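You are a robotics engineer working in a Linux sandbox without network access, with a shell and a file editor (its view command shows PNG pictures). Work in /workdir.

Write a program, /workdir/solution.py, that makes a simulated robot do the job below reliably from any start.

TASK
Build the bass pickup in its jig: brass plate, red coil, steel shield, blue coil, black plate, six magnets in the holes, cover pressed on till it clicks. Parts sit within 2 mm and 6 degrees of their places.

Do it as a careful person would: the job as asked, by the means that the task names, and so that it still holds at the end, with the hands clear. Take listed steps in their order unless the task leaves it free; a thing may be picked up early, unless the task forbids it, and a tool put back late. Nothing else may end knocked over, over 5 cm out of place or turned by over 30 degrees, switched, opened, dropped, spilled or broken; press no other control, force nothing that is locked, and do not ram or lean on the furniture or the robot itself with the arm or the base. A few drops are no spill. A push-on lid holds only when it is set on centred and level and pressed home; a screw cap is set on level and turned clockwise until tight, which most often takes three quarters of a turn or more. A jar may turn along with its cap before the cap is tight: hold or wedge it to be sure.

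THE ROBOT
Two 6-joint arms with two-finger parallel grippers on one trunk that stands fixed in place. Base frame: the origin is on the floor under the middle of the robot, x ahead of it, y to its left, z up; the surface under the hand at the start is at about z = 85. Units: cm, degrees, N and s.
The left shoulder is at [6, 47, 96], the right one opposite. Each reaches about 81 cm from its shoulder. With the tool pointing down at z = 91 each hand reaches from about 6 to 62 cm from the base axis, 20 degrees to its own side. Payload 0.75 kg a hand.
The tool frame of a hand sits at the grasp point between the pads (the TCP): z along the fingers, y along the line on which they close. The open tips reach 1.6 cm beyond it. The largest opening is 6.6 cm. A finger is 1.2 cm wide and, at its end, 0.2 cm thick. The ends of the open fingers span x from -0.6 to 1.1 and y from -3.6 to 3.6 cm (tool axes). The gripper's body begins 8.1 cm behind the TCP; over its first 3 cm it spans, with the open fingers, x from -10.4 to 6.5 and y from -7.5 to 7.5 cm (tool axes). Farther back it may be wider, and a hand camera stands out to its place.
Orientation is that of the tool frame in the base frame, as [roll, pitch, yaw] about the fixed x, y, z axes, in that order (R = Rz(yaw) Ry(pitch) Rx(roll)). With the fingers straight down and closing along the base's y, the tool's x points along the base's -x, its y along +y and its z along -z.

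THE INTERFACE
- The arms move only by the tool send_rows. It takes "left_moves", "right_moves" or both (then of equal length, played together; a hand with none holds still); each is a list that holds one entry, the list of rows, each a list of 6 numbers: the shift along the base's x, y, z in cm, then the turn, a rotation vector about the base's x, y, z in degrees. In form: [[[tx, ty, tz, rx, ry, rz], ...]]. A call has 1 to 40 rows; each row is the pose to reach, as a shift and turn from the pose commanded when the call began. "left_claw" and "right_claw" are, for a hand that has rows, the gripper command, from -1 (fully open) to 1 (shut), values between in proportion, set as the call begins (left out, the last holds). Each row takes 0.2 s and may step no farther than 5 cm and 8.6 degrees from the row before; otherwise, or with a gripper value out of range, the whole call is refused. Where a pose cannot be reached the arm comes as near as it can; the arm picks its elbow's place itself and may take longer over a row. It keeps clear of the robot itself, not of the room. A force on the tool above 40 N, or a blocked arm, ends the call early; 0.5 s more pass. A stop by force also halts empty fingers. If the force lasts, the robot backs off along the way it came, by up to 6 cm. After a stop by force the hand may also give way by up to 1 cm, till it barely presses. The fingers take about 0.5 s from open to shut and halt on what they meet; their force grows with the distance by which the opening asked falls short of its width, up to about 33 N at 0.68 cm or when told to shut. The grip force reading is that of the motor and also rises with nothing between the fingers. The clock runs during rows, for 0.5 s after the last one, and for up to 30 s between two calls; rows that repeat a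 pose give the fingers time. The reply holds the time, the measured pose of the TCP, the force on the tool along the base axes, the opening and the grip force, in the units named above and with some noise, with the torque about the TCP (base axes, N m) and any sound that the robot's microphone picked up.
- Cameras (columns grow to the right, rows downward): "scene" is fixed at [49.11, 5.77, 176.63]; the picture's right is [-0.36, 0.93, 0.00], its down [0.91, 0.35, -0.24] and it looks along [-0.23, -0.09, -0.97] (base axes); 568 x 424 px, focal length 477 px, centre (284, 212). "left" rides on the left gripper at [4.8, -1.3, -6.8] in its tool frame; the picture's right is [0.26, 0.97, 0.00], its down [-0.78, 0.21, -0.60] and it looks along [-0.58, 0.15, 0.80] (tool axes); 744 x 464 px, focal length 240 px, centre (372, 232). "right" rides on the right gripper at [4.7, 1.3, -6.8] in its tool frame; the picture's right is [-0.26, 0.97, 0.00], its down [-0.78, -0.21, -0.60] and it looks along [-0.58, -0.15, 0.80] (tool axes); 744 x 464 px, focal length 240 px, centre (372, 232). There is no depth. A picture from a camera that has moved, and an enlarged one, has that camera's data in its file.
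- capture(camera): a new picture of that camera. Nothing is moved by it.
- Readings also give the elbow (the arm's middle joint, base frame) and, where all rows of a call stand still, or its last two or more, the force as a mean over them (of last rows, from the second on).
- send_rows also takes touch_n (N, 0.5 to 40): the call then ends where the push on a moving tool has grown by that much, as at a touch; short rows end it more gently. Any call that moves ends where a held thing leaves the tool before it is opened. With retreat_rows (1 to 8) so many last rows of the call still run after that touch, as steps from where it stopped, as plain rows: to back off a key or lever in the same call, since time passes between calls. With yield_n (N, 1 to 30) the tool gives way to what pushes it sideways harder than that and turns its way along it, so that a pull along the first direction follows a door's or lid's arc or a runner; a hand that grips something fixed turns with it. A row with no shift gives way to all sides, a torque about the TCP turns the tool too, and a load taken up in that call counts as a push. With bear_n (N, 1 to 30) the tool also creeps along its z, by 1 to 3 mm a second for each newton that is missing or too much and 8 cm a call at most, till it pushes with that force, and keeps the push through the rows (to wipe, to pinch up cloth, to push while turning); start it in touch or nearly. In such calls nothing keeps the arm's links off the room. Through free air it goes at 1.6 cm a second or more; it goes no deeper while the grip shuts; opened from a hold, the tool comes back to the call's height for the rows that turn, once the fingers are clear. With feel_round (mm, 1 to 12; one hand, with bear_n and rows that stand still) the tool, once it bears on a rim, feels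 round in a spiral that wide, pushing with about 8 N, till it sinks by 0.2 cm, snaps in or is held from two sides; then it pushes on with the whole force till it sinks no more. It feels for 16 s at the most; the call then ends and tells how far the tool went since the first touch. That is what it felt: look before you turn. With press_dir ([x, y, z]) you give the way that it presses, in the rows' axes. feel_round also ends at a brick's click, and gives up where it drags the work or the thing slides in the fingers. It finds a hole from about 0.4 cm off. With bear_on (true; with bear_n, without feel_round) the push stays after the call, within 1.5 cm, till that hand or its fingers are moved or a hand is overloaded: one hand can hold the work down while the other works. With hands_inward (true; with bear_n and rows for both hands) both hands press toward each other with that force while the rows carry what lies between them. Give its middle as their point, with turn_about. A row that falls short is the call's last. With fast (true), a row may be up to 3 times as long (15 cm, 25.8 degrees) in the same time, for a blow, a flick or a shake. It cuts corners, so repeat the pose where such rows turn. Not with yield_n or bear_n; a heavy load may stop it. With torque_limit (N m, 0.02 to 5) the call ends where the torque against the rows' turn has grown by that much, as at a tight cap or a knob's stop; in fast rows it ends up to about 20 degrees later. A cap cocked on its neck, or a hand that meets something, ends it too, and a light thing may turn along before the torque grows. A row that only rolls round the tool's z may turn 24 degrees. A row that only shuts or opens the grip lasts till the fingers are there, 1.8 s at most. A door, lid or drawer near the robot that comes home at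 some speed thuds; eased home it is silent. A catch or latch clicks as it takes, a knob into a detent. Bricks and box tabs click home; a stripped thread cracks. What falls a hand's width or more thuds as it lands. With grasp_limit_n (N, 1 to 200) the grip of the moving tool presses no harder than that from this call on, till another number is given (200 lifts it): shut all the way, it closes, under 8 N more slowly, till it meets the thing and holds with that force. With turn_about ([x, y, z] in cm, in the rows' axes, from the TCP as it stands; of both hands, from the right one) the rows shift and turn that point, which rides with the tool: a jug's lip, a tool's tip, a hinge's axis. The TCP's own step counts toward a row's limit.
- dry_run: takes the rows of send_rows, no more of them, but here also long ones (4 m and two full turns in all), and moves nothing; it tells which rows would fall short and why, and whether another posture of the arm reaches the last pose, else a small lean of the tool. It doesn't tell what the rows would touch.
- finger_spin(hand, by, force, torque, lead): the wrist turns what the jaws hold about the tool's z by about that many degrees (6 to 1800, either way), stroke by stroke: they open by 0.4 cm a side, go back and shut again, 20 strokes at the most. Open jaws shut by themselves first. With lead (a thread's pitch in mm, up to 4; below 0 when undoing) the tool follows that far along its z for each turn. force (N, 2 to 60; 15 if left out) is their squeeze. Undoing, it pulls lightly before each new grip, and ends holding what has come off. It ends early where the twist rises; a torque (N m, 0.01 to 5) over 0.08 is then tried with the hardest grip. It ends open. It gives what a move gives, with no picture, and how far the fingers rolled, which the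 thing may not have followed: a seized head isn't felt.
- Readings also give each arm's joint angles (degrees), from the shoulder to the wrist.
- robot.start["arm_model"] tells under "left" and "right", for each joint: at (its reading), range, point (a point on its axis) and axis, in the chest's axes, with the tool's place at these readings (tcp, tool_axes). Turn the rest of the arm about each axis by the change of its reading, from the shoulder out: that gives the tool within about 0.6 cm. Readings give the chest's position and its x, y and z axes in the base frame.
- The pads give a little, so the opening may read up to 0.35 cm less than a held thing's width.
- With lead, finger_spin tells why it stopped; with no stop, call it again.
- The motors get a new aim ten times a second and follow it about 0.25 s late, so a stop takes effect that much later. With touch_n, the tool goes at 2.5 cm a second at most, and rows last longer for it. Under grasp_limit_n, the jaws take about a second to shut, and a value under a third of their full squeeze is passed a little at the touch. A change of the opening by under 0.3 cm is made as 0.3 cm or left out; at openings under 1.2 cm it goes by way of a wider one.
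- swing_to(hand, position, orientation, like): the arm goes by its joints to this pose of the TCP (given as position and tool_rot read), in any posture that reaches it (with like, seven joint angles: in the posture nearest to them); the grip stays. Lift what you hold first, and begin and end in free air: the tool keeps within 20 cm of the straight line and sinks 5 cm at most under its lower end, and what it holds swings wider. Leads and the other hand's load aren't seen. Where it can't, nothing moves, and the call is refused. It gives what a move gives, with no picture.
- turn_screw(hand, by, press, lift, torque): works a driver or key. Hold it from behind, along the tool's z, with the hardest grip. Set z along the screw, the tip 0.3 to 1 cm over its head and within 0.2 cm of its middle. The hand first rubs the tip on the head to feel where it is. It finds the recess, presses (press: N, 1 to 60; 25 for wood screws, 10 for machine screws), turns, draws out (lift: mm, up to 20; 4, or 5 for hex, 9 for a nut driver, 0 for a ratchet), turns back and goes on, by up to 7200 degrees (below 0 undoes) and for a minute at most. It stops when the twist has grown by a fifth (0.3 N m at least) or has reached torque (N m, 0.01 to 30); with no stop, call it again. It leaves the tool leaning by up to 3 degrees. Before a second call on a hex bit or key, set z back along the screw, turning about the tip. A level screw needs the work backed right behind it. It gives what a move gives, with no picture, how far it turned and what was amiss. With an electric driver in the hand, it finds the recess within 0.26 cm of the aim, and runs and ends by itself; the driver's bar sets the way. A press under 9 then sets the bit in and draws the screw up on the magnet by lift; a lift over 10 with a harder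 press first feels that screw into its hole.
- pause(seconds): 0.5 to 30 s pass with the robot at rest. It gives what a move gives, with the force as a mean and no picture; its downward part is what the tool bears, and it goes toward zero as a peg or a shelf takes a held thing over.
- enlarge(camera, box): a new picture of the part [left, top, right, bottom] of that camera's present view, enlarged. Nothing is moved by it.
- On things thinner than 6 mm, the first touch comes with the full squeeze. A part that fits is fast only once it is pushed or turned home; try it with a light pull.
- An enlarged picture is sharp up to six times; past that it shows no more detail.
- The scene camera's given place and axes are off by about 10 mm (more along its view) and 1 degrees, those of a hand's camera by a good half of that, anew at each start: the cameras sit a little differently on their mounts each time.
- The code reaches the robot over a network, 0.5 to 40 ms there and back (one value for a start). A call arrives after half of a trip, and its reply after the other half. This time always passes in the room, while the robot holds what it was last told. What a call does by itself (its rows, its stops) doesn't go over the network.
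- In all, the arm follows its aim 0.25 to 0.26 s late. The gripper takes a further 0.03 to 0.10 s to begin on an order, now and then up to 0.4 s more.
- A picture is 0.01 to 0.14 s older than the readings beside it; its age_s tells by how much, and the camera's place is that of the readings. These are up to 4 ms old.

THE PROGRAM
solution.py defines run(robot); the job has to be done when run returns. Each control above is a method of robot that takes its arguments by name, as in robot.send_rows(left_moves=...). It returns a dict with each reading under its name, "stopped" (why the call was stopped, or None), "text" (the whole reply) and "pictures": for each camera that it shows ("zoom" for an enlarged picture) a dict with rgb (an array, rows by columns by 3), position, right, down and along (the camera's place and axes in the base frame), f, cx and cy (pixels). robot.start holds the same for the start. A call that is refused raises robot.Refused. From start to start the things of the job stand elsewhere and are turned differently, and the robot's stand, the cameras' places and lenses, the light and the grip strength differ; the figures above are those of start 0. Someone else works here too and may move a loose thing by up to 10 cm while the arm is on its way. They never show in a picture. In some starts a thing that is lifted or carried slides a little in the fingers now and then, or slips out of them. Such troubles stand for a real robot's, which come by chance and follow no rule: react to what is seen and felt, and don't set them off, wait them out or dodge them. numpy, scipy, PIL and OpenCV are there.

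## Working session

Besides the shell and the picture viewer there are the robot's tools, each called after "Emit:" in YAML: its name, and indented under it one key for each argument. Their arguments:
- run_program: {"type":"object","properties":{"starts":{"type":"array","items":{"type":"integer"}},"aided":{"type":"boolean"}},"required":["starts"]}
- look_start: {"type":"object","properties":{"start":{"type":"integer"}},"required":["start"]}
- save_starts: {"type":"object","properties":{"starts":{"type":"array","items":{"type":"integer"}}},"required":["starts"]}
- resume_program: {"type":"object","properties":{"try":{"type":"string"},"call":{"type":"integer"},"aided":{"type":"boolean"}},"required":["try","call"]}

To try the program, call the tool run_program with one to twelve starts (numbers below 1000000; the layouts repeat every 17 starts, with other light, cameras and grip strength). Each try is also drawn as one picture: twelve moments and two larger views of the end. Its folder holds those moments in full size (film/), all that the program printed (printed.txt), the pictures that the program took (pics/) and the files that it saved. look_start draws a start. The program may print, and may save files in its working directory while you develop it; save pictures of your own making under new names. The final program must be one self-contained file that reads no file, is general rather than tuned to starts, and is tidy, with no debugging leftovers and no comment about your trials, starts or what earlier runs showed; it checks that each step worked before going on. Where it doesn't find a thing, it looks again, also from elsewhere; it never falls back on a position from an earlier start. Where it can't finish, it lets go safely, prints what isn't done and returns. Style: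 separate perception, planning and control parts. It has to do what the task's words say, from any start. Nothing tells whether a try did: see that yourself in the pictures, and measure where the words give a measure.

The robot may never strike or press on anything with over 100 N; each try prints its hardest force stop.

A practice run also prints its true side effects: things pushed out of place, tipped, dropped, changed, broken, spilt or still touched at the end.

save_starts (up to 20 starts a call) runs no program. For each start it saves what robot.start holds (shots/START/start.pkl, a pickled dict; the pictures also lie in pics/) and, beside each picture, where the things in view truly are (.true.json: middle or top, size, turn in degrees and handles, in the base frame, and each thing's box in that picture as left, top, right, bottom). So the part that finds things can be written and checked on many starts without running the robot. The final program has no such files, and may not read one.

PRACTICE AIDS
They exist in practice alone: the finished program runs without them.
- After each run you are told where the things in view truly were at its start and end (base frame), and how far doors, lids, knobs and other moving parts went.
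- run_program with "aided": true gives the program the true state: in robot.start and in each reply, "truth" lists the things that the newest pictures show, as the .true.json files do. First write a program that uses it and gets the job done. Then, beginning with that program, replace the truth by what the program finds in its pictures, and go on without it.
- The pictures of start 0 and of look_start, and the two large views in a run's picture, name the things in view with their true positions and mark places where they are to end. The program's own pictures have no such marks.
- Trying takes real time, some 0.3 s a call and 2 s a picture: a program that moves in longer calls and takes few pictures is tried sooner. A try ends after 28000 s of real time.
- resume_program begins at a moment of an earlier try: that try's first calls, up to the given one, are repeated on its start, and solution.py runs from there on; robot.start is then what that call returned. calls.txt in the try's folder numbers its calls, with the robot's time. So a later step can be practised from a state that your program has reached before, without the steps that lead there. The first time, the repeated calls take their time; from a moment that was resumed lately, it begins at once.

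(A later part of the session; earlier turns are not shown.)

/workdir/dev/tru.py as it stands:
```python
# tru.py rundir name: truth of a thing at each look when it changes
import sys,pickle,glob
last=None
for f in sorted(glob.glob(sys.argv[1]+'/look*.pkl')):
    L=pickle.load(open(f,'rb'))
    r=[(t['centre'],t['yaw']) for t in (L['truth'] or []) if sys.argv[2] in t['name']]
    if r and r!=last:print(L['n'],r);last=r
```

View /workdir/runs/036_start178/film.png

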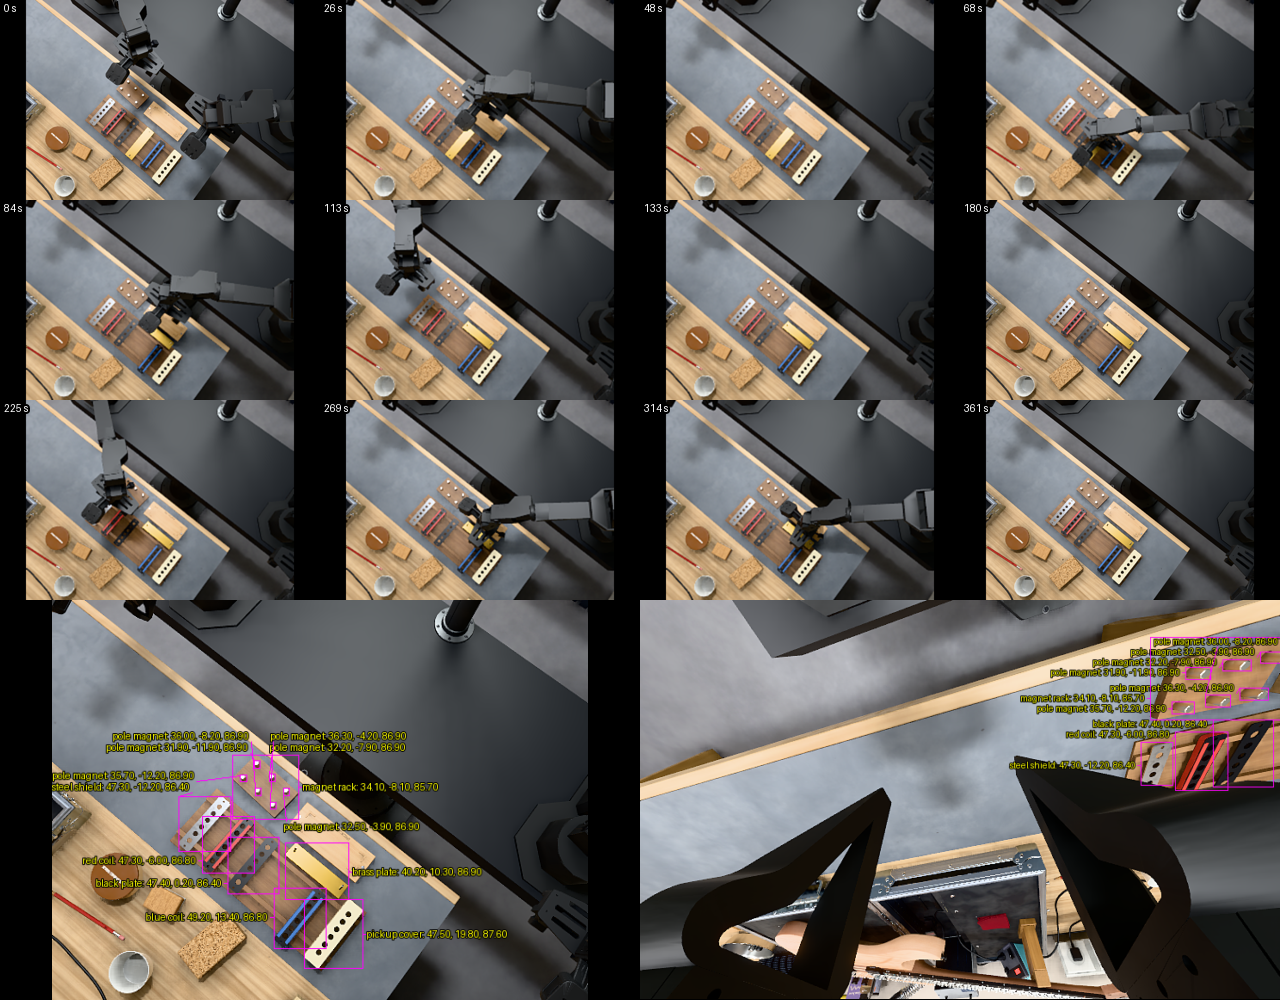

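```bash
cd /workdir && python dev/show.py runs/036_start178 8 10 26 27 cols=2 raw && cat src/b_shapes.py
```

```text
# ======================================================================================
# What the things look like. A thing's frame sits in the middle of its underside, with x
# along its length and z up.
# ======================================================================================

BENCH = 85.0
SAMPLE = 0.06                       # spacing of the points along a modelled edge
PITCH = 1.7                         # of the magnet holes
HOLES = (np.arange(6) - 2.5) * PITCH
PIN_X, PIN_RADIUS, PIN_TOP = 5.6, 0.2, 2.9
JIG_TOP, FENCE, RAIL_TOP = 1.4, 0.44, 1.3
MAGNET_RADIUS, MAGNET_LENGTH = 0.485, 2.8  # as it looks: its shine spreads a little over its edges
SOCKETS = [(x, y, 0.5) for y in (-1.9, 1.9) for x in (-4.0, 0.0, 4.0)]


class Shape:
    """The edges by which a thing is recognised and the blocks with which it hides others."""

    def __init__(self, length, width, height):
        self.size = np.array([length, width, height])
        self.edges = np.zeros((0, 13))  # point, tangent, wall's normal, wall's height, trust, at foot, rounding
        self.blocks = []                # lowest and highest corner

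    def add(self, points, tangents, wall, trust, foot_trust, rounding=0.0):
        """Edges that run anticlockwise round a face, with a wall of that height below."""
        count = len(points)
        normals = np.cross(tangents, [0, 0, 1])
        top = np.c_[points, tangents, normals, np.tile([wall, trust, 0, rounding], (count, 1))]
        foot = np.c_[points - [0, 0, wall], tangents, normals, np.tile([-wall, foot_trust, 1, 0], (count, 1))]
        self.edges = np.vstack([self.edges] + [top] * (trust > 0) + [foot] * (foot_trust > 0))

    def line(self, start, end, wall=0.0, trust=1.0, foot_trust=0.0, rounding=0.0):
        """With rounding, this is the axis of a rod, whose outline shows to the right of it."""
        start, end = np.array(start, float), np.array(end, float)
        count = max(1, round(norm(end - start) / SAMPLE))
        points = start + np.outer((np.arange(count) + 0.5) / count, end - start)
        self.add(points, np.tile((end - start) / norm(end - start), (count, 1)), wall, trust, foot_trust, rounding)

    def arc(self, centre, radius, first=0, last=360, wall=0.0, trust=1.0, foot_trust=0.0):
        count = max(1, round(radius * np.radians(abs(last - first)) / SAMPLE))
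        angles = np.radians(first + (last - first) * (np.arange(count) + 0.5) / count)
        outward = np.c_[np.cos(angles), np.sin(angles), np.zeros(count)]
        tangents = np.sign(last - first) * np.cross([0, 0, 1], outward)
        self.add(np.array(centre) + radius * outward, tangents, wall, trust, foot_trust)

    def hole(self, centre, radius, wall, trust=1.0):
        self.arc(centre, radius, 360, 0, wall, trust)

    def outline(self, centre, length, width, corner=0.0, wall=0.0, trust=1.0, foot_trust=0.0):
        inset = max(corner, 0.08)
        for quarter in range(4):
            frame = flat_pose(centre, 90 * quarter)
            out, along = (length / 2, width / 2) if quarter % 2 == 0 else (width / 2, length / 2)
            self.line(*apply(frame, [[out, inset - along, 0], [out, along - inset, 0]]), wall, trust, foot_trust)
            if corner:
                middle = apply(frame, [out - corner, along - corner, 0])
                self.arc(middle, corner, 90 * quarter, 90 * quarter + 90, wall, trust, foot_trust)

    def block(self, x, y, length, width, foot, top):
        self.blocks.append([[x - length / 2, y - width / 2, foot], [x + length / 2, y + width / 2, top]])

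    def post(self, x, y, radius, foot, top):
        self.line((x, y, foot), (x, y, top), rounding=radius)
        self.line((x, y, top), (x, y, foot), rounding=radius)
        self.block(x, y, 1.7 * radius, 1.7 * radius, foot, top)


def layer_shape(height, rim, foot_trust, stripes=False):
    """The rim is as much of its side as has the colour of its top."""
    shape = Shape(12.2, 2.7, height)
    shape.outline((0, 0, height), 12.19, 2.69, 0.53, rim, foot_trust=foot_trust)
    shape.block(0, 0, 12.2, 2.7, 0, height)
    for x in HOLES:
        shape.hole((x, 0, height), 0.492, height)
    for side in (-1, 1):
        shape.hole((side * PIN_X, 0, height), 0.215, height)
        if stripes:
            shape.outline((0, side * 0.97, height), 10.41, 0.58)
    return shape


def brass_shape():
    """Its rim mirrors the light, so the chamfered tips of its pins count for more."""
    shape = Shape(13.2, 3.4, 0.5)
    shape.outline((0, 0, 0.485), 13.19, 3.39, 0, 0.47, 0.6, foot_trust=0.6)
    shape.block(0, 0, 13.2, 3.4, 0, 0.5)
    for side in (-1, 1):
        shape.post(side * PIN_X, 0, PIN_RADIUS, 0.55, PIN_TOP - 0.15)
        shape.arc((side * PIN_X, 0, PIN_TOP - 0.1), PIN_RADIUS, wall=2.3, trust=4.0, foot_trust=1.5)
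        shape.arc((side * PIN_X, 0, PIN_TOP), PIN_RADIUS / 2, trust=4.0)
    return shape


def cover_shape():
    shape = Shape(13.0, 3.4, 2.7)
    shape.outline((0, 0, 2.7), 13.03, 3.4, 0.32, 2.7, foot_trust=0.5)
    shape.block(0, 0, 13.0, 3.4, 0, 2.7)
    for x in HOLES:
        shape.hole((x, 0, 2.7), 0.517, 0.15)
    return shape


def magnet_shape():
    shape = Shape(2 * MAGNET_RADIUS, 2 * MAGNET_RADIUS, MAGNET_LENGTH)
    shape.arc((0, 0, MAGNET_LENGTH - 0.08), MAGNET_RADIUS, wall=2.7)
    shape.arc((0, 0, MAGNET_LENGTH), MAGNET_RADIUS - 0.08, trust=0.5)
    shape.arc((0, 0, MAGNET_LENGTH - 0.08), MAGNET_RADIUS, wall=MAGNET_LENGTH - 0.16, trust=0, foot_trust=1.0)
    shape.post(0, 0, MAGNET_RADIUS, 0.1, MAGNET_LENGTH - 0.1)
    return shape


def jig_shape():
    shape = Shape(17.0, 6.4, JIG_TOP)
    shape.outline((0, 0, JIG_TOP - 0.02), 17.0, 6.38, 0.12, JIG_TOP - 0.15, foot_trust=0.2)
    shape.block(0, 0, 17.0, 6.4, 0, JIG_TOP)
    for end in (-1, 1):
        shape.arc((end * 7.82, 0, JIG_TOP + 0.04), 0.333)
        for side in (-1, 1):
            for x, y, length, width in ((6.845, 1.34, 0.37, 1.57), (6.06, 1.94, 1.19, 0.37)):
                shape.outline((end * x, side * y, JIG_TOP + FENCE - 0.02), length, width, 0, FENCE, 0.3)
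                shape.block(end * x, side * y, length, width, JIG_TOP, JIG_TOP + FENCE - 0.02)
    return shape


def magnet_rack_shape():
    shape = Shape(11.6, 6.8, 1.4)
    shape.outline((0, 0, 1.4), 11.6, 6.8, 0, 1.3)
    shape.block(0, 0, 11.6, 6.8, 0, 1.4)
    return shape


SHAPES = {
    'jig': jig_shape(),
    'magnet rack': magnet_rack_shape(),
    'brass plate': brass_shape(),
    'red coil': layer_shape(1.0, 0.08, 1.0, stripes=True),
    'steel shield': layer_shape(0.2, 0.2, 0.0),
    'blue coil': layer_shape(1.0, 0.08, 1.0, stripes=True),
    'black plate': layer_shape(0.2, 0.2, 1.0),
    'cover': cover_shape(),
    'magnet': magnet_shape(),
}


def finger_shape(opening):
    """The edges of both fingers that a hand camera sees against the bench, in the tool frame."""
    shape = Shape(0, 0, 0)
    for side in (-1, 1):
        place = np.array([[0.714, 0.018, 1.6], [-0.25, 0.018, 1.6], [-1.136, 0.263, -0.9],
                          [0.714, 0.233, 1.6], [1.238, 1.294, -0.9]]) + [0, opening / 2, 0]
        place[:, 1] *= side
        for start, end, first, last in ((0, 1, 0.1, 0.9), (1, 2, 0.05, 1.4), (3, 4, 0.05, 0.85)):
            shape.line(*(place[start] + share * (place[end] - place[start]) for share in (first, last)))
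    return shape


def finger_hulls(opening):
    """For each finger, the corners of two solids that together enclose it, in the tool frame."""
    sections = [(1.66, -0.33, 0.79, -0.04, 0.3), (-0.9, -1.24, 1.33, 0.17, 1.4),
                (-2.2, -1.72, 1.55, 0.28, 1.95), (-5.5, -3.0, 2.3, 0.3, 5.8)]
    return [np.array([[x, side * (opening / 2 + y), z] for z, *spans in sections[first:first + count]
                      for x in spans[:2] for y in spans[2:]])
            for side in (-1, 1) for first, count in ((0, 3), (2, 2))]
```

View /workdir/dev/a.png

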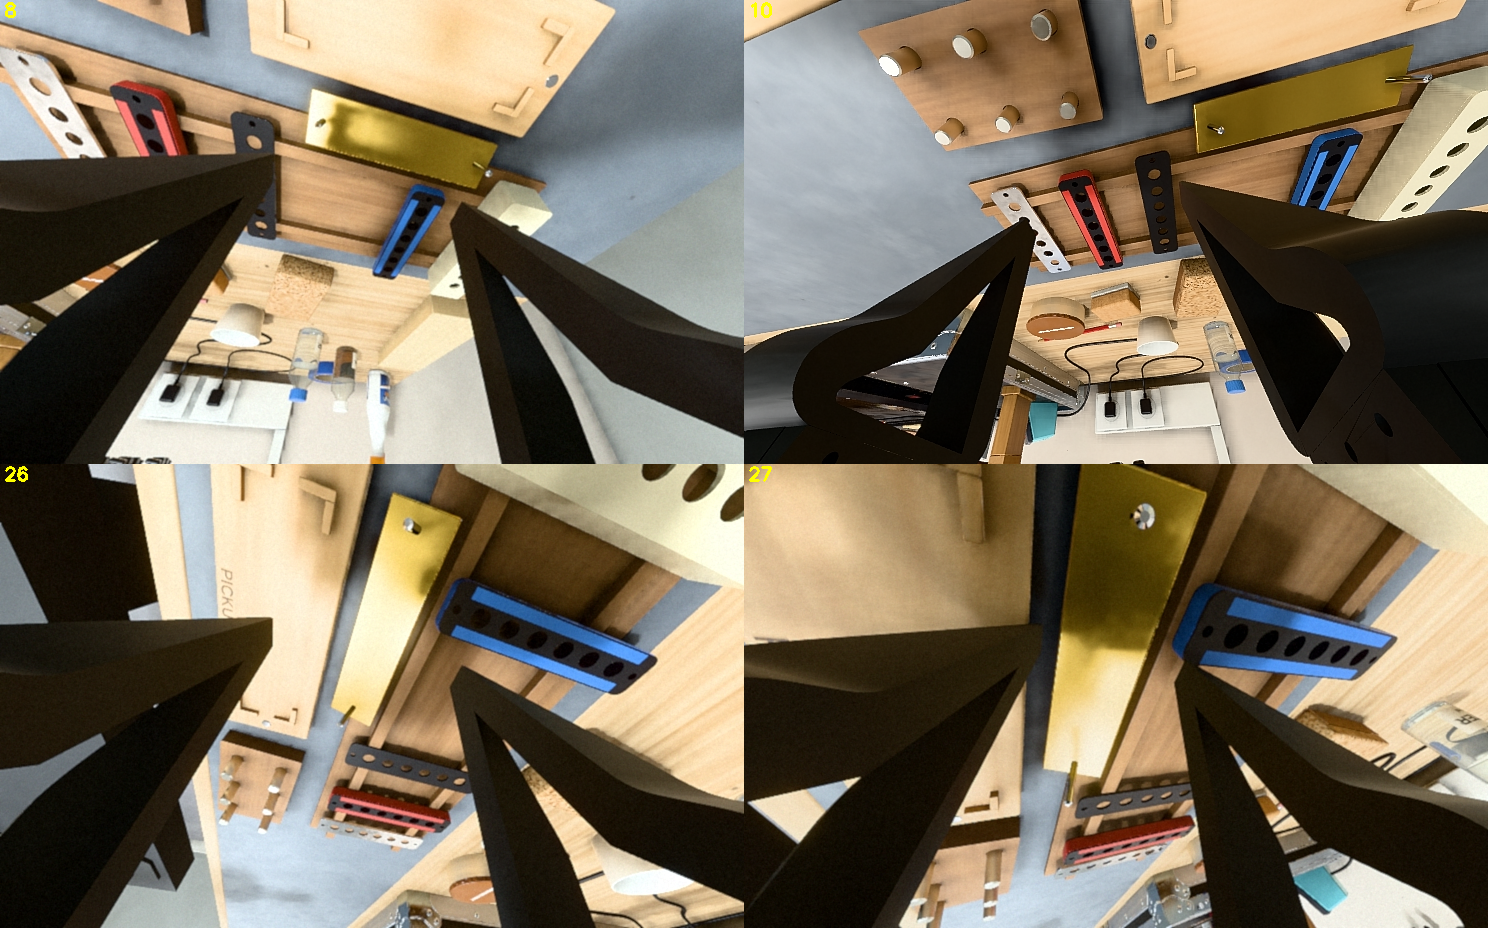

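```bash
cd /workdir && python dev/tru.py runs/036_start172 brass | head; cut -c1-200 runs/036_start172/trace.txt | sed -n 1,130p | grep -v "^  L.*ok=1 d=\[[^]]*\] *$" | head -110
```

```text
1 [([41.7, 6.0, 87.7], 0.0)]
10 [([38.7, 6.2, 87.7], -38.0)]
71 [([33.8, 7.1, 91.5], -90.0)]
72 [([29.5, 3.9, 91.3], -90.0)]
73 [([29.5, 4.0, 88.8], -90.0)]
74 [([29.6, 4.0, 87.9], -90.0)]
75 [([29.6, 4.0, 87.8], -90.0)]
['stopped', 'text', 'taken', 'truth', 'pictures']
== survey c12 t=13
  L1 c15 l ok=1 d=[-1.2  -0.83  0.36 -1.84 -2.95 -4.81] jig:731/91 mag:118/57 mag:105/23
  L2 c17 l ok=1 d=[-0.03  0.03  0.01 -0.04 -0.   -0.06] jig:602/91
  L3 c20 r ok=1 d=[-0.67  0.02 -0.05 -1.52  0.25 -0.53] jig:732/94
  L4 c22 r ok=1 d=[ 0.03 -0.06 -0.01  0.03 -0.03  0.03] jig:522/98 mag:106/49
  L6 c26 r ok=1 d=[ 0.02  0.06 -0.03 -0.06  0.08  0.02] jig:664/92
  unproven [] views 7
  stock jig[28.9  4.3 85. ] cov[41.1 19.3 86.3] blu[41.1 12.6 86.3] red[41.  -6.6 86.3] bra[41.   6.2 86.3] bla[41.  -0.4 86.3] ste[ 40.9 -12.8  86.3] mag[ 27.4 -13.   85. ] [np.float64(0.3), np.float
== take brass plate left tilt 0 c29 t=76
  L8 c31 l ok=1 d=[-0.04  0.02 -0.02 -0.06 -0.07 -0.15] jig:138/97 bra:745/73 moved [ 0.01 -0.   -0.   -0.   -0.   -0.09]
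  closer brass plate 745/73 [0. 0. 0. 0. 0. 0.]
  settle 0.25 n=1 [ 0.04  0.12 -0.21  0.21  0.18  0.2 ] 
  L9 c34 l ok=1 d=[-0.01 -0.01 -0.04 -0.    0.06  0.04] bra:932/66 moved [ 0.  0. -0. -0. -0.  0.]
  closer brass plate 932/66 [0. 0. 0. 0. 0. 0.]
  settle 0.15 n=1 [-0.08 -0.06 -0.    0.14  0.05  0.11] 
  sink 0.8 n=0 [-0.08 -0.06  0.05  0.14  0.05  0.11] 
  sink 0.2 n=2 [0.02 0.01 0.01 0.21 0.09 0.23] 
  sink 0.15 n=0 [0.02 0.01 0.01 0.21 0.09 0.23] 
  shut: opening 3.35 force 33.2
== insert   c39 t=94
  !! c40  stopped in row 11 (left hand): the held thing left the tool; the commanded pose is now the measured one stopped in row 11 (left hand): the held thing left the tool; the commanded pose is now
## Trying again, as the left hand was stopped: stopped in row 11 (left hand): the held thing left the tool; the commanded pose is now the measured one.
== survey c42 t=100
  L10 c46 l ok=1 d=[ 0.04 -0.02  0.03 -0.04 -0.08  0.04] jig:601/90 bla:320/18 mag:127/56 mag:107/54
  L11 c48 l ok=1 d=[ 0.01  0.03 -0.   -0.11  0.14 -0.06] jig:598/91 bla:390/15
  L12 c51 r ok=1 d=[-0.02  0.01 -0.01 -0.1  -0.   -0.01] jig:533/94
  L13 c53 r ok=1 d=[ 0.    0.   -0.02 -0.02 -0.03  0.02] jig:519/97 mag:111/56
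  L15 c57 r ok=1 d=[ 0.02  0.04 -0.01 -0.01  0.07 -0.01] jig:675/93
  L17 c62 l ok=1 d=[ 0.02  0.02 -0.05 -0.15  0.   -0.07] jig:190/89 bra:221/8
  L18 c64 l ok=1 d=[ 0.05 -0.04  0.07  0.01 -0.02  0.06] jig:562/87
  L19 c66 l ok=1 d=[-0.    0.04 -0.03 -0.12  0.11 -0.04] jig:167/88
  unproven ['brass plate'] views 10
  stock jig[28.9  4.3 85. ] cov[41.1 19.2 86.3] blu[41.1 12.7 86.3] red[40.9 -6.6 86.3] bla[40.9 -2.3 86.3] ste[ 40.9 -12.8  86.3] mag[ 27.4 -12.9  85. ] [np.float64(0.34), np.float64(1.96)]
## Trying again, as the brass plate is not to be found.
== survey c66 t=171
  L20 c70 l ok=1 d=[ 0.04 -0.01  0.01 -0.06 -0.04  0.01] jig:704/90 mag:105/57
  L21 c72 l ok=1 d=[-0.02 -0.    0.   -0.06  0.13 -0.04] jig:599/91
  L22 c75 r ok=1 d=[-0.03  0.01 -0.   -0.03  0.03  0.01] jig:665/95
  L23 c77 r ok=1 d=[ 0.01  0.01 -0.03  0.02 -0.02 -0.  ] jig:506/97
  L25 c81 r ok=1 d=[ 0.02  0.02  0.    0.03 -0.01  0.02] jig:633/91
  L27 c86 l ok=1 d=[-0.01  0.07 -0.09 -0.21  0.01 -0.03] jig:195/89 bra:223/5
  L28 c88 l ok=1 d=[ 0.05 -0.03  0.09  0.01 -0.01  0.08] jig:550/87 mag:116/56
  L29 c90 l ok=1 d=[-0.02  0.03 -0.03 -0.04  0.08  0.01] jig:166/90
  unproven ['brass plate'] views 10
  stock jig[28.9  4.3 85. ] cov[41.1 19.2 86.3] blu[41.1 12.7 86.3] red[40.9 -6.6 86.3] bla[40.9 -2.3 86.3] ste[ 40.9 -12.8  86.3] mag[ 27.4 -12.9  85. ] [np.float64(0.33), np.float64(1.97)]
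## Trying again, as the brass plate is not to be found.
== survey c90 t=267
  L30 c94 l ok=1 d=[-0.01 -0.01  0.03 -0.06 -0.04  0.04] jig:563/90 mag:130/57 mag:110/58
  L31 c96 l ok=1 d=[-0.02  0.   -0.02 -0.05  0.11 -0.06] jig:595/90
  L32 c99 r ok=1 d=[-0.02 -0.01  0.   -0.05  0.06  0.  ] jig:526/94
  L33 c101 r ok=1 d=[ 0.02 -0.   -0.02  0.04 -0.03  0.02] jig:502/97 mag:112/59 mag:107/50
  L35 c105 r ok=1 d=[ 0.02  0.02 -0.01  0.01  0.06 -0.  ] jig:653/92
  L37 c110 l ok=1 d=[-0.02  0.06 -0.09 -0.16 -0.04 -0.04] jig:188/85 bra:212/7
  L38 c112 l ok=1 d=[ 0.06 -0.03  0.07 -0.03 -0.08  0.03] jig:560/86 mag:117/59
  L39 c114 l ok=1 d=[-0.03  0.   -0.01 -0.12  0.08 -0.06] jig:157/90
  unproven ['brass plate'] views 10
  stock jig[28.9  4.3 85. ] cov[41.1 19.2 86.3] blu[41.1 12.7 86.3] red[40.9 -6.6 86.3] bla[40.9 -2.3 86.3] ste[ 40.9 -12.8  86.3] mag[ 27.4 -12.9  85. ] [np.float64(0.33), np.float64(1.97)]
## Trying again, as the brass plate is not to be found.
== survey c114 t=366
  L40 c118 l ok=1 d=[-0.02 -0.02  0.03 -0.05 -0.09  0.02] jig:609/90 mag:108/51
  L41 c120 l ok=1 d=[-0.    0.01 -0.02 -0.06  0.1  -0.05] jig:603/90
  L42 c123 r ok=1 d=[-0.04  0.01 -0.    0.02  0.02 -0.04] jig:525/94
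  L43 c125 r ok=1 d=[ 0.04  0.01 -0.03  0.   -0.07  0.01] jig:507/97 mag:111/55 mag:106/48
  L45 c129 r ok=1 d=[ 0.04  0.02 -0.01  0.01  0.02  0.01] jig:661/92
  L47 c134 l ok=1 d=[-0.    0.03 -0.09 -0.17  0.02 -0.09] jig:173/88 bra:230/9
  L48 c136 l ok=1 d=[ 0.04 -0.01  0.06  0.02 -0.02  0.06] jig:555/87 mag:116/59
  L49 c138 l ok=1 d=[-0.02  0.01 -0.03 -0.12  0.07 -0.07] jig:169/86
  unproven ['brass plate'] views 10
  stock jig[28.9  4.3 85. ] cov[41.1 19.2 86.3] blu[41.1 12.7 86.3] red[40.9 -6.6 86.3] bla[40.9 -2.3 86.3] ste[ 40.9 -12.8  86.3] mag[ 27.4 -12.9  85. ] [np.float64(0.33), np.float64(1.96)]
## Trying again, as the brass plate is not to be found.
== survey c138 t=457
  L50 c142 l ok=1 d=[-0.01 -0.02  0.03 -0.09 -0.05  0.03] jig:711/89 mag:103/48
  L51 c144 l ok=1 d=[-0.01  0.01 -0.02 -0.08  0.1  -0.09] jig:569/90
  L52 c147 r ok=1 d=[-0.03 -0.01 -0.02  0.01  0.04 -0.05] jig:531/94
  L53 c149 r ok=1 d=[ 0.02  0.01 -0.    0.   -0.03  0.07] jig:504/96 mag:117/57 mag:107/57
  L55 c153 r ok=1 d=[ 0.02  0.02 -0.01  0.04 -0.02  0.02] jig:679/91
  L57 c158 l ok=1 d=[-0.01  0.05 -0.11 -0.26  0.02 -0.09] jig:148/87 bra:206/7
  L58 c160 l ok=1 d=[ 0.04 -0.02  0.08  0.02 -0.02  0.03] jig:552/87 mag:113/59 mag:101/49
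  L59 c162 l ok=1 d=[-0.02  0.01 -0.04 -0.11  0.05 -0.04] jig:170/88
  unproven ['brass plate'] views 10
  stock jig[28.9  4.3 85. ] cov[41.1 19.2 86.3] blu[41.1 12.6 86.3] red[40.9 -6.6 86.3] bla[40.9 -2.3 86.3] ste[ 40.9 -12.8  86.3] mag[ 27.4 -12.9  85. ] [np.float64(0.33), np.float64(1.95)]
## Trying again, as the brass plate is not to be found.
== survey c162 t=549
  L60 c166 l ok=1 d=[ 0.   -0.01  0.01 -0.06 -0.05 -0.  ] jig:651/90 bla:135/56 mag:105/58
  L61 c168 l ok=1 d=[-0.01 -0.01 -0.02 -0.07  0.1  -0.06] jig:594/90
  L62 c171 r ok=1 d=[-0.03  0.02  0.01  0.02 -0.01 -0.02] jig:529/94
  L63 c173 r ok=1 d=[-0.   -0.01 -0.03  0.01  0.06  0.01] jig:509/97 mag:103/54
  L65 c177 r ok=1 d=[0.02 0.01 0.01 0.03 0.05 0.04] jig:671/91
  L67 c182 l ok=1 d=[-0.01  0.03 -0.1  -0.27  0.   -0.06] jig:172/86 bra:213/4
  L68 c184 l ok=1 d=[ 0.06 -0.01  0.07  0.02 -0.04  0.03] jig:550/88 mag:101/54
  unproven [] views 9
  stock jig[28.9  4.3 85. ] cov[41.1 19.2 86.3] blu[41.1 12.6 86.3] red[40.9 -6.6 86.3] bla[40.9 -2.4 86.3] ste[ 40.9 -12.8  86.3] mag[ 27.4 -12.9  85. ] bra[38.2  6.1 86.3] [np.float64(0.32), np.floa
== take brass plate left tilt 0 c184 t=639
  L69 c186 l ok=1 d=[-0.05  0.03  0.01 -0.18  0.19 -0.03] jig:338/82 bra:670/42 moved [0. 0. 0. 0. 0. 0.]
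  closer brass plate 660/56 [-0.14  0.37 -0.45  3.24 -1.79  3.05]
  settle 0.25 n=1 [ 0.02 -0.08 -0.01  0.19 -0.06  0.25] 
  L70 c189 l ok=1 d=[-0.    0.01  0.   -0.17 -0.02 -0.  ] bra:910/64 moved [-0.11  0.02  0.26 -2.22  8.31  0.84]
  closer brass plate 888/78 [-0.01 -0.04  0.13 -0.98  0.35  0.17]
  settle 0.15 n=1 [ 0.01 -0.05  0.01 -2.9   8.57  1.18] 
  sink 0.8 n=0 [ 0.01 -0.05  0.06 -2.9   8.57  1.18] 
  sink 0.2 n=2 [ 0.02 -0.05  0.01 -2.9   8.69  1.22] 
  sink 0.15 n=0 [ 0.02 -0.05  0.01 -2.9   8.69  1.22] 
  shut: opening 3.35 force 33.1
== insert   c194 t=661
  L71 c196 l ok=1 d=[-0.    0.07 -0.01  0.05  0.28 -0.1 ] jig:508/80 held 898/62 [-0.    0.03  0.23 -2.7   2.48  0.8 ]
  L72 c198 l ok=1 d=[ 0.05 -0.   -0.05 -0.17  0.09 -0.03] jig:284/86 held 896/55 [-0.    0.    0.01  0.03  0.01  0.03]
  settle 0.25 n=2 [ 0.09 -0.02  0.06  0.05  0.16  0.17] 
  settle 0.15 n=1 [0.03 0.03 0.   0.08 0.16 0.1 ] 
  L73 c202 l ok=1 d=[-0.02  0.    0.01 -0.    0.08 -0.07] jig:532/82 held 898/59 [-0.    0.   -0.   -0.02 -0.03  0.01]
```

```bash
cd /workdir && cat src/c_vision.py
```

```text
# ======================================================================================
# Perception, part 1: fitting modelled edges to pictures.
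# ======================================================================================

SPACING = 2.5     # pixels between the places at which an edge is measured
EDGE_NOISE = 1.5  # pixels; generous, since neighbouring measurements err alike
# Doubts of the pose of a thing on the bench: the spread of its shift and turn, in the base's axes.
AT_REST = np.array([0.05, 0.05, 0.03, 0.2, 0.2, 0.25])
RELEASED = np.array([0.1, 0.1, 0.2, 1.2, 1.2, 0.5])
ROUGH = np.array([0.5, 0.5, 0, 0, 0, 2.5])
ASTRAY = np.array([0.5, 0.5, 0.6, 3.0, 3.0, 3.0])


class Thing:
    """A shape at a pose; doubt is the spread of that pose's shift and turn."""

    def __init__(self, name, frame, doubt=(0, 0, 0, 0, 0, 0), shape=None):
        self.name = name
        self.shape = shape or SHAPES[name]
        self.frame = frame
        self.doubt = np.array(doubt, float)
        self.loose = False  # whether it may turn out to be farther off than that
        self.seen = 0.0     # length of its edges in view at the last fit, in pixels
        self.support = 0.0  # share of that length which the picture bore out

    @property
    def shown(self):
        """A magnet mirrors its surroundings, so that less of its outline stands out."""
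        return self.seen > 30 and self.support > (0.4 if self.name == 'magnet' else 0.5)

    def take_over(self, found):
        self.frame, self.seen, self.support = found.frame, found.seen, found.support
        self.doubt = np.minimum(self.doubt, np.maximum(found.doubt, AT_REST))


def edge_contrast(rgb):
    """Squared contrast at each pixel, with the edge's direction as a doubled angle."""
    smooth = cv2.GaussianBlur(rgb.astype(np.float32), (0, 0), 0.8)
    scale = 1 / (8 * (40 + 0.4 * cv2.GaussianBlur(smooth.mean(axis=2), (0, 0), 3)))[..., None]
    across = cv2.Sobel(smooth, cv2.CV_32F, 1, 0) * scale
    down = cv2.Sobel(smooth, cv2.CV_32F, 0, 1) * scale
    return np.dstack([(across ** 2 - down ** 2).sum(axis=2), 2 * (across * down).sum(axis=2)])


def edge_field(contrast, blur):
    """Edge directions, all of about equal strength, spread over that many pixels."""
    strength = np.linalg.norm(contrast, axis=2, keepdims=True)
    return cv2.GaussianBlur(contrast / (strength + 0.06 ** 2), (0, 0), blur)


class View:
    """One picture, ready for the search for edges."""

    def __init__(self, picture):
        axes = np.array([picture['right'], picture['down'], picture['along']], float).T
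        self.camera = pose(picture['position'], Rotation.from_matrix(axes).as_matrix())
        self.focal = float(picture['f'])
        self.centre = np.array([picture['cx'], picture['cy']], float)
        self.rgb = np.asarray(picture['rgb'], np.uint8)
        self.size = np.array(self.rgb.shape[1::-1])
        self.free = np.ones(self.rgb.shape[:2], np.uint8)
        self.contrast = edge_contrast(self.rgb)
        self.fields = {}

    def pixels(self, local):
        return self.centre + self.focal * local[..., :2] / np.maximum(local[..., 2:], 0.05)

    def project(self, points, camera):
        return self.pixels(apply(inverse(camera), points))

    def sample(self, image, pixels):
        grid = (pixels - 0.5).astype(np.float32)
        return cv2.remap(image, grid[..., 0], grid[..., 1], cv2.INTER_LINEAR, borderMode=cv2.BORDER_CONSTANT)

    def shows(self, pixels, margin=3):
        inside = np.all((pixels > margin) & (pixels < self.size - margin), axis=-1)
        cells = np.clip(pixels, 0, self.size - 1).astype(int)
        return inside & (self.free[cells[..., 1], cells[..., 0]] > 0)

    def blank(self, corners, camera):
        """Leave out what lies behind the solid with these corners."""
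        pixels = np.clip(self.project(corners, camera), -5000, 5000)
        cv2.fillPoly(self.free, [cv2.convexHull(pixels.astype(np.int32))], 0)
        self.fields = {}

    def field(self, blur):
        if blur not in self.fields:
            self.fields[blur] = edge_field(self.contrast * self.free[..., None], blur)
        return self.fields[blur]

    def nearest_edges(self, pixels, normals, reach):
        """Offset along each normal to the likeliest edge, and how clear that edge is."""
        steps = np.arange(-np.ceil(reach) - 1, np.ceil(reach) + 1.1, 0.5 if reach < 4 else 1.0)
        contrast = self.sample(self.contrast, pixels[:, None] + steps[:, None] * normals[:, None])
        strength = np.sqrt(np.maximum(0, np.einsum('nsk,nk->ns', contrast, doubled(normals))))
        before, here, after = strength[:, :-2], strength[:, 1:-1], strength[:, 2:]
        clear = np.where((here >= before) & (here > after), here ** 2 / (here ** 2 + 0.05 ** 2), 0)
        best = np.argmax(clear * np.sqrt(here) * np.exp(-0.5 * (steps[1:-1] / (0.6 * reach)) ** 2), axis=1)
        rows = np.arange(len(pixels))
        before, here, after = before[rows, best], here[rows, best], after[rows, best]
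        between = np.clip(0.5 * (after - before) / (2 * here - before - after + 1e-9), -0.5, 0.5)
        return steps[best + 1] + between * (steps[1] - steps[0]), clear[rows, best]


def doubled(normals):
    return np.stack([normals[..., 0] ** 2 - normals[..., 1] ** 2, 2 * normals[..., 0] * normals[..., 1]], axis=-1)


def hidden(points, eye, thing, margin):
    """Whether the thing's blocks, grown by the margin, stand between the eye and each point."""
    if not thing.shape.blocks:
        return np.zeros(len(points), bool)
    inward = inverse(thing.frame)
    start = apply(inward, eye)
    rays = apply(inward, points) - start
    blocks = np.array(thing.shape.blocks) + np.outer([-1, 1], [margin, margin, -0.02]) - start
    cuts = blocks[None] / np.where(np.abs(rays) < 1e-9, 1e-9, rays)[:, None, None]
    enter, leave = cuts.min(axis=2).max(axis=2), cuts.max(axis=2).min(axis=2)
    return np.any((enter < leave) & (enter < 1) & (leave > 0), axis=1)


def image_normals(view, camera, points, tangents):
    """Pixels of the points, the edges' normals there and the pixels that one sample spans."""
    pixels = view.project(points, camera)
    along = view.project(points + SAMPLE * tangents, camera) - pixels
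    span = np.linalg.norm(along, axis=1) + 1e-9
    return pixels, along[:, ::-1] * [1, -1] / span[:, None], span


def visible_edges(view, camera, thing, others):
    """Points, tangents and weights of the thing's edges that can be told apart in the view."""
    eye = apply(inverse(thing.frame), camera[:3, 3])
    edges = thing.shape.edges.copy()
    sideways = np.cross(edges[:, 3:6], eye - edges[:, :3])
    edges[:, :3] += edges[:, 12:] * sideways / (np.linalg.norm(sideways, axis=1, keepdims=True) + 1e-9)
    local_camera = inverse(thing.frame) @ camera
    pixels, normals, span = image_normals(view, local_camera, edges[:, :3], edges[:, 3:6])
    wall = np.abs(np.sum(normals * (view.project(edges[:, :3] - np.outer(edges[:, 9], [0, 0, 1]), local_camera)
                                    - pixels), axis=1))
    facing = np.sum(edges[:, 6:9] * (eye - edges[:, :3]), axis=1) > 0
    usable = np.where(edges[:, 11] > 0, facing & ((wall > 3.5) | (edges[:, 10] >= 1)),
                      ~facing | (wall < 0.7) | (wall > 3.5))
    usable &= view.shows(pixels) & (apply(inverse(local_camera), edges[:, :3])[:, 2] > 1)
    chosen = np.flatnonzero(usable)
    travelled = np.cumsum(np.minimum(span[chosen], SPACING)) // SPACING
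    edges = edges[chosen[np.diff(travelled, prepend=0) > 0]]
    points = apply(thing.frame, edges[:, :3])
    shown = ~hidden(points, camera[:3, 3], thing, -0.15)
    for other in others:
        if other is not thing:
            shown &= ~hidden(points, camera[:3, 3], other, 0.08)
    return edges[shown, :3], edges[shown, 3:6], edges[shown, 10]


def pixel_slopes(view, camera, points, normals):
    """How far each point's pixel goes along its normal when the point is shifted."""
    local = apply(inverse(camera), points)
    slope = np.c_[normals, -np.sum(normals * local[:, :2], axis=1) / local[:, 2]] * view.focal / local[:, 2:]
    return slope @ camera[:3, :3].T


def measure(view, camera, frame, edges, reach):
    """Pixel offsets of the edges, their weights, and the offsets' change with a shift of each point."""
    points, tangents = apply(frame, edges[0]), edges[1] @ frame[:3, :3].T
    pixels, normals, _ = image_normals(view, camera, points, tangents)
    offsets, clear = view.nearest_edges(pixels, normals, reach)
    return points, offsets, clear * edges[2], pixel_slopes(view, camera, points, normals)


def voting_weights(tangents, trust):
    """The edges' weights in judging a match; the few crosswise ones alone show a lengthwise shift."""
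    across, along = (trust * tangents[:, axis] ** 2 for axis in (1, 0))
    return trust + across * np.clip(along.sum() / (across.sum() + 4) - 1, 0, 4)


def motion_slopes(points, slope, centre):
    """Change of each pixel offset with a shift of the points and their turn about the centre."""
    return np.c_[slope, np.radians(np.cross(points - centre, slope))]


def spread(doubt):
    return np.diag(np.maximum(doubt, 1e-4) ** 2)


@dataclass
class Fit:
    """A camera and things as a picture shows them."""
    camera: np.ndarray
    covariance: np.ndarray
    things: list

    @property
    def seen(self):
        return sum(thing.seen for thing in self.things)

    @property
    def support(self):
        return sum(thing.seen * thing.support for thing in self.things) / max(1.0, self.seen)


def fit(views, camera, covariance, things, blockers=(), reaches=(4, 3, 2, 1.5), start=None):
    """Adjust a camera and copies of the things, within their doubts, till the edges match the views.

    The views share the camera. Start is a first guess for the camera and each thing.
    """
    priors = [camera] + [thing.frame for thing in things]
    frames = list(start or priors)
    things = [copy.copy(thing) for thing in things]
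    stiffness = block_diag(np.linalg.inv(covariance), *(np.linalg.inv(spread(thing.doubt)) for thing in things))
    for index, reach in enumerate(reaches):
        for thing, frame in zip(things, frames[1:]):
            thing.frame, thing.seen, thing.support = frame, 0.0, 0.0
        if index in (0, len(reaches) - 2):
            sights = [(number, view, visible_edges(view, frames[0], thing, things + list(blockers)))
                      for number, thing in enumerate(things) for view in views]
            sights = [sight for sight in sights if len(sight[2][0])]
        if not sights:
            return Fit(camera, covariance, things)
        measured = []
        for number, view, edges in sights:
            points, offsets, weights, slope = measure(view, frames[0], frames[number + 1], edges, reach)
            rows = np.zeros((len(points), len(stiffness)))
            rows[:, :6] = -motion_slopes(points, slope, frames[0][:3, 3])
            rows[:, 6 * number + 6:6 * number + 12] = motion_slopes(points, slope, frames[number + 1][:3, 3])
            owners = np.full(len(points), number)
            measured.append((rows, offsets, weights, edges[2], voting_weights(*edges[1:]), owners))
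        rows, offsets, weights, trust, votes, owners = map(np.concatenate, zip(*measured))
        pull = stiffness @ np.concatenate([difference(prior, frame) for prior, frame in zip(priors, frames)])
        step = np.zeros(len(stiffness))
        for width in (0.7, 0.45, 0.3):
            robust = weights / (1 + ((offsets - rows @ step) / (width * reach)) ** 2) ** 2 / EDGE_NOISE ** 2
            information = rows.T @ (rows * robust[:, None]) + stiffness
            step = np.linalg.solve(information, rows.T @ (robust * offsets) + pull)
        frames = [moved(frame, part) for frame, part in zip(frames, step.reshape(-1, 6))]
    agreed = votes * weights / trust * (np.abs(offsets - rows @ step) < 1.0)
    posterior = np.linalg.inv(information)
    for number, thing in enumerate(things):
        thing.frame = frames[number + 1]
        thing.seen = SPACING * trust[owners == number].sum()
        thing.support = agreed[owners == number].sum() / max(votes[owners == number].sum(), 1.0)
        thing.doubt = np.sqrt(np.diag(posterior))[6 * number + 6:6 * number + 12]
    return Fit(frames[0], posterior[:6, :6], things)


def motions_about(centre, steps):
    motions = np.tile(np.eye(4), (len(steps), 1, 1))
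    motions[:, :3, :3] = Rotation.from_rotvec(steps[:, 3:], degrees=True).as_matrix()
    motions[:, :3, 3] = centre + steps[:, :3] - motions[:, :3, :3] @ centre
    return motions


def lattice(counts):
    """All integer vectors within the ellipsoid of these half axes."""
    axes = [np.arange(-int(count), int(count) + 1) for count in counts]
    grid = np.stack(np.meshgrid(*axes, indexing='ij'), axis=-1).reshape(-1, len(counts))
    return grid[np.sum((grid / np.maximum(counts, 1e-9)) ** 2, axis=1) <= 1.2]


def likely_motions(view, camera, things, blockers, centre, covariance, count=3):
    """The rigid motions of all the things together, about the centre, that best match the view.

    The motions that the covariance allows are tried coarsely on blurred edges, the best ever more finely.
    """
    sights = [(thing, visible_edges(view, camera, thing, list(things) + list(blockers))) for thing in things]
    points = np.vstack([apply(thing.frame, edges[0]) for thing, edges in sights])
    tangents = np.vstack([edges[1] @ thing.frame[:3, :3].T for thing, edges in sights])
    trust = np.concatenate([voting_weights(*edges[1:]) for _, edges in sights])
    if len(points) < 10:
        return []
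    points, tangents, trust = (part[::1 + len(points) // 260] for part in (points, tangents, trust))
    normals = image_normals(view, camera, points, tangents)[1]
    directions = doubled(normals) * trust[:, None]
    root = np.linalg.cholesky(covariance)
    slopes = motion_slopes(points, pixel_slopes(view, camera, points, normals), centre) @ root
    _, pixel_spread, axes = np.linalg.svd(slopes / np.sqrt(len(points)), full_matrices=False)
    pixel_spread += 1e-6
    per_pixel = axes @ root.T / pixel_spread[:, None]
    pitch = 2.0
    while np.prod(2 * np.floor(3 * pixel_spread / pitch) + 1) > 250000:
        pitch *= 1.15
    trials = lattice(3 * pixel_spread / pitch) * pitch
    while True:
        field, scores = view.field(0.6 * pitch), []
        for batch in np.array_split(trials, 1 + len(trials) // 2000):
            local = inverse(camera) @ motions_about(centre, batch @ per_pixel)
            landing = view.pixels(points @ local[:, :3, :3].transpose(0, 2, 1) + local[:, None, :3, 3])
            scores.append(np.einsum('mnk,nk->m', view.sample(field, landing), directions))
        scores = np.concatenate(scores) * np.exp(-0.01 * np.sum((trials / pixel_spread) ** 2, axis=1))
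        best = []
        while len(best) < (count if pitch <= 2 else 10 * count) and scores.max() > -np.inf:
            best.append(trials[np.argmax(scores)])
            scores[np.linalg.norm(trials - best[-1], axis=1) < 1.5 * pitch] = -np.inf
        if pitch <= 2:
            return list(motions_about(centre, np.array(best) @ per_pixel))
        pitch = max(2.0, pitch / 1.8)
        trials = np.vstack(np.array(best)[:, None] + lattice(1.6 * (3 * pixel_spread > pitch)) * pitch)


def place_camera(views, camera, covariance, things, blockers=()):
    """The best fit of a camera whose pose may be far off."""
    motions = likely_motions(views[-1], camera, things, blockers, camera[:3, 3], covariance)
    starts = [[inverse(motion) @ camera] + [thing.frame for thing in things] for motion in motions] + [None]
    return max((fit(views, camera, covariance, things, blockers, start=start) for start in starts),
               key=lambda result: result.support)


def place_thing(view, camera, thing, blockers=()):
    """The best fit of a thing whose pose may be far off, seen by a camera whose pose is known."""
    motions = likely_motions(view, camera, [thing], blockers, thing.frame[:3, 3], spread(thing.doubt))
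    starts = [[camera, motion @ thing.frame] for motion in motions] + [None]
    return max((fit([view], camera, spread(np.zeros(6)), [thing], blockers, start=start) for start in starts),
               key=lambda result: result.support).things[0]
```

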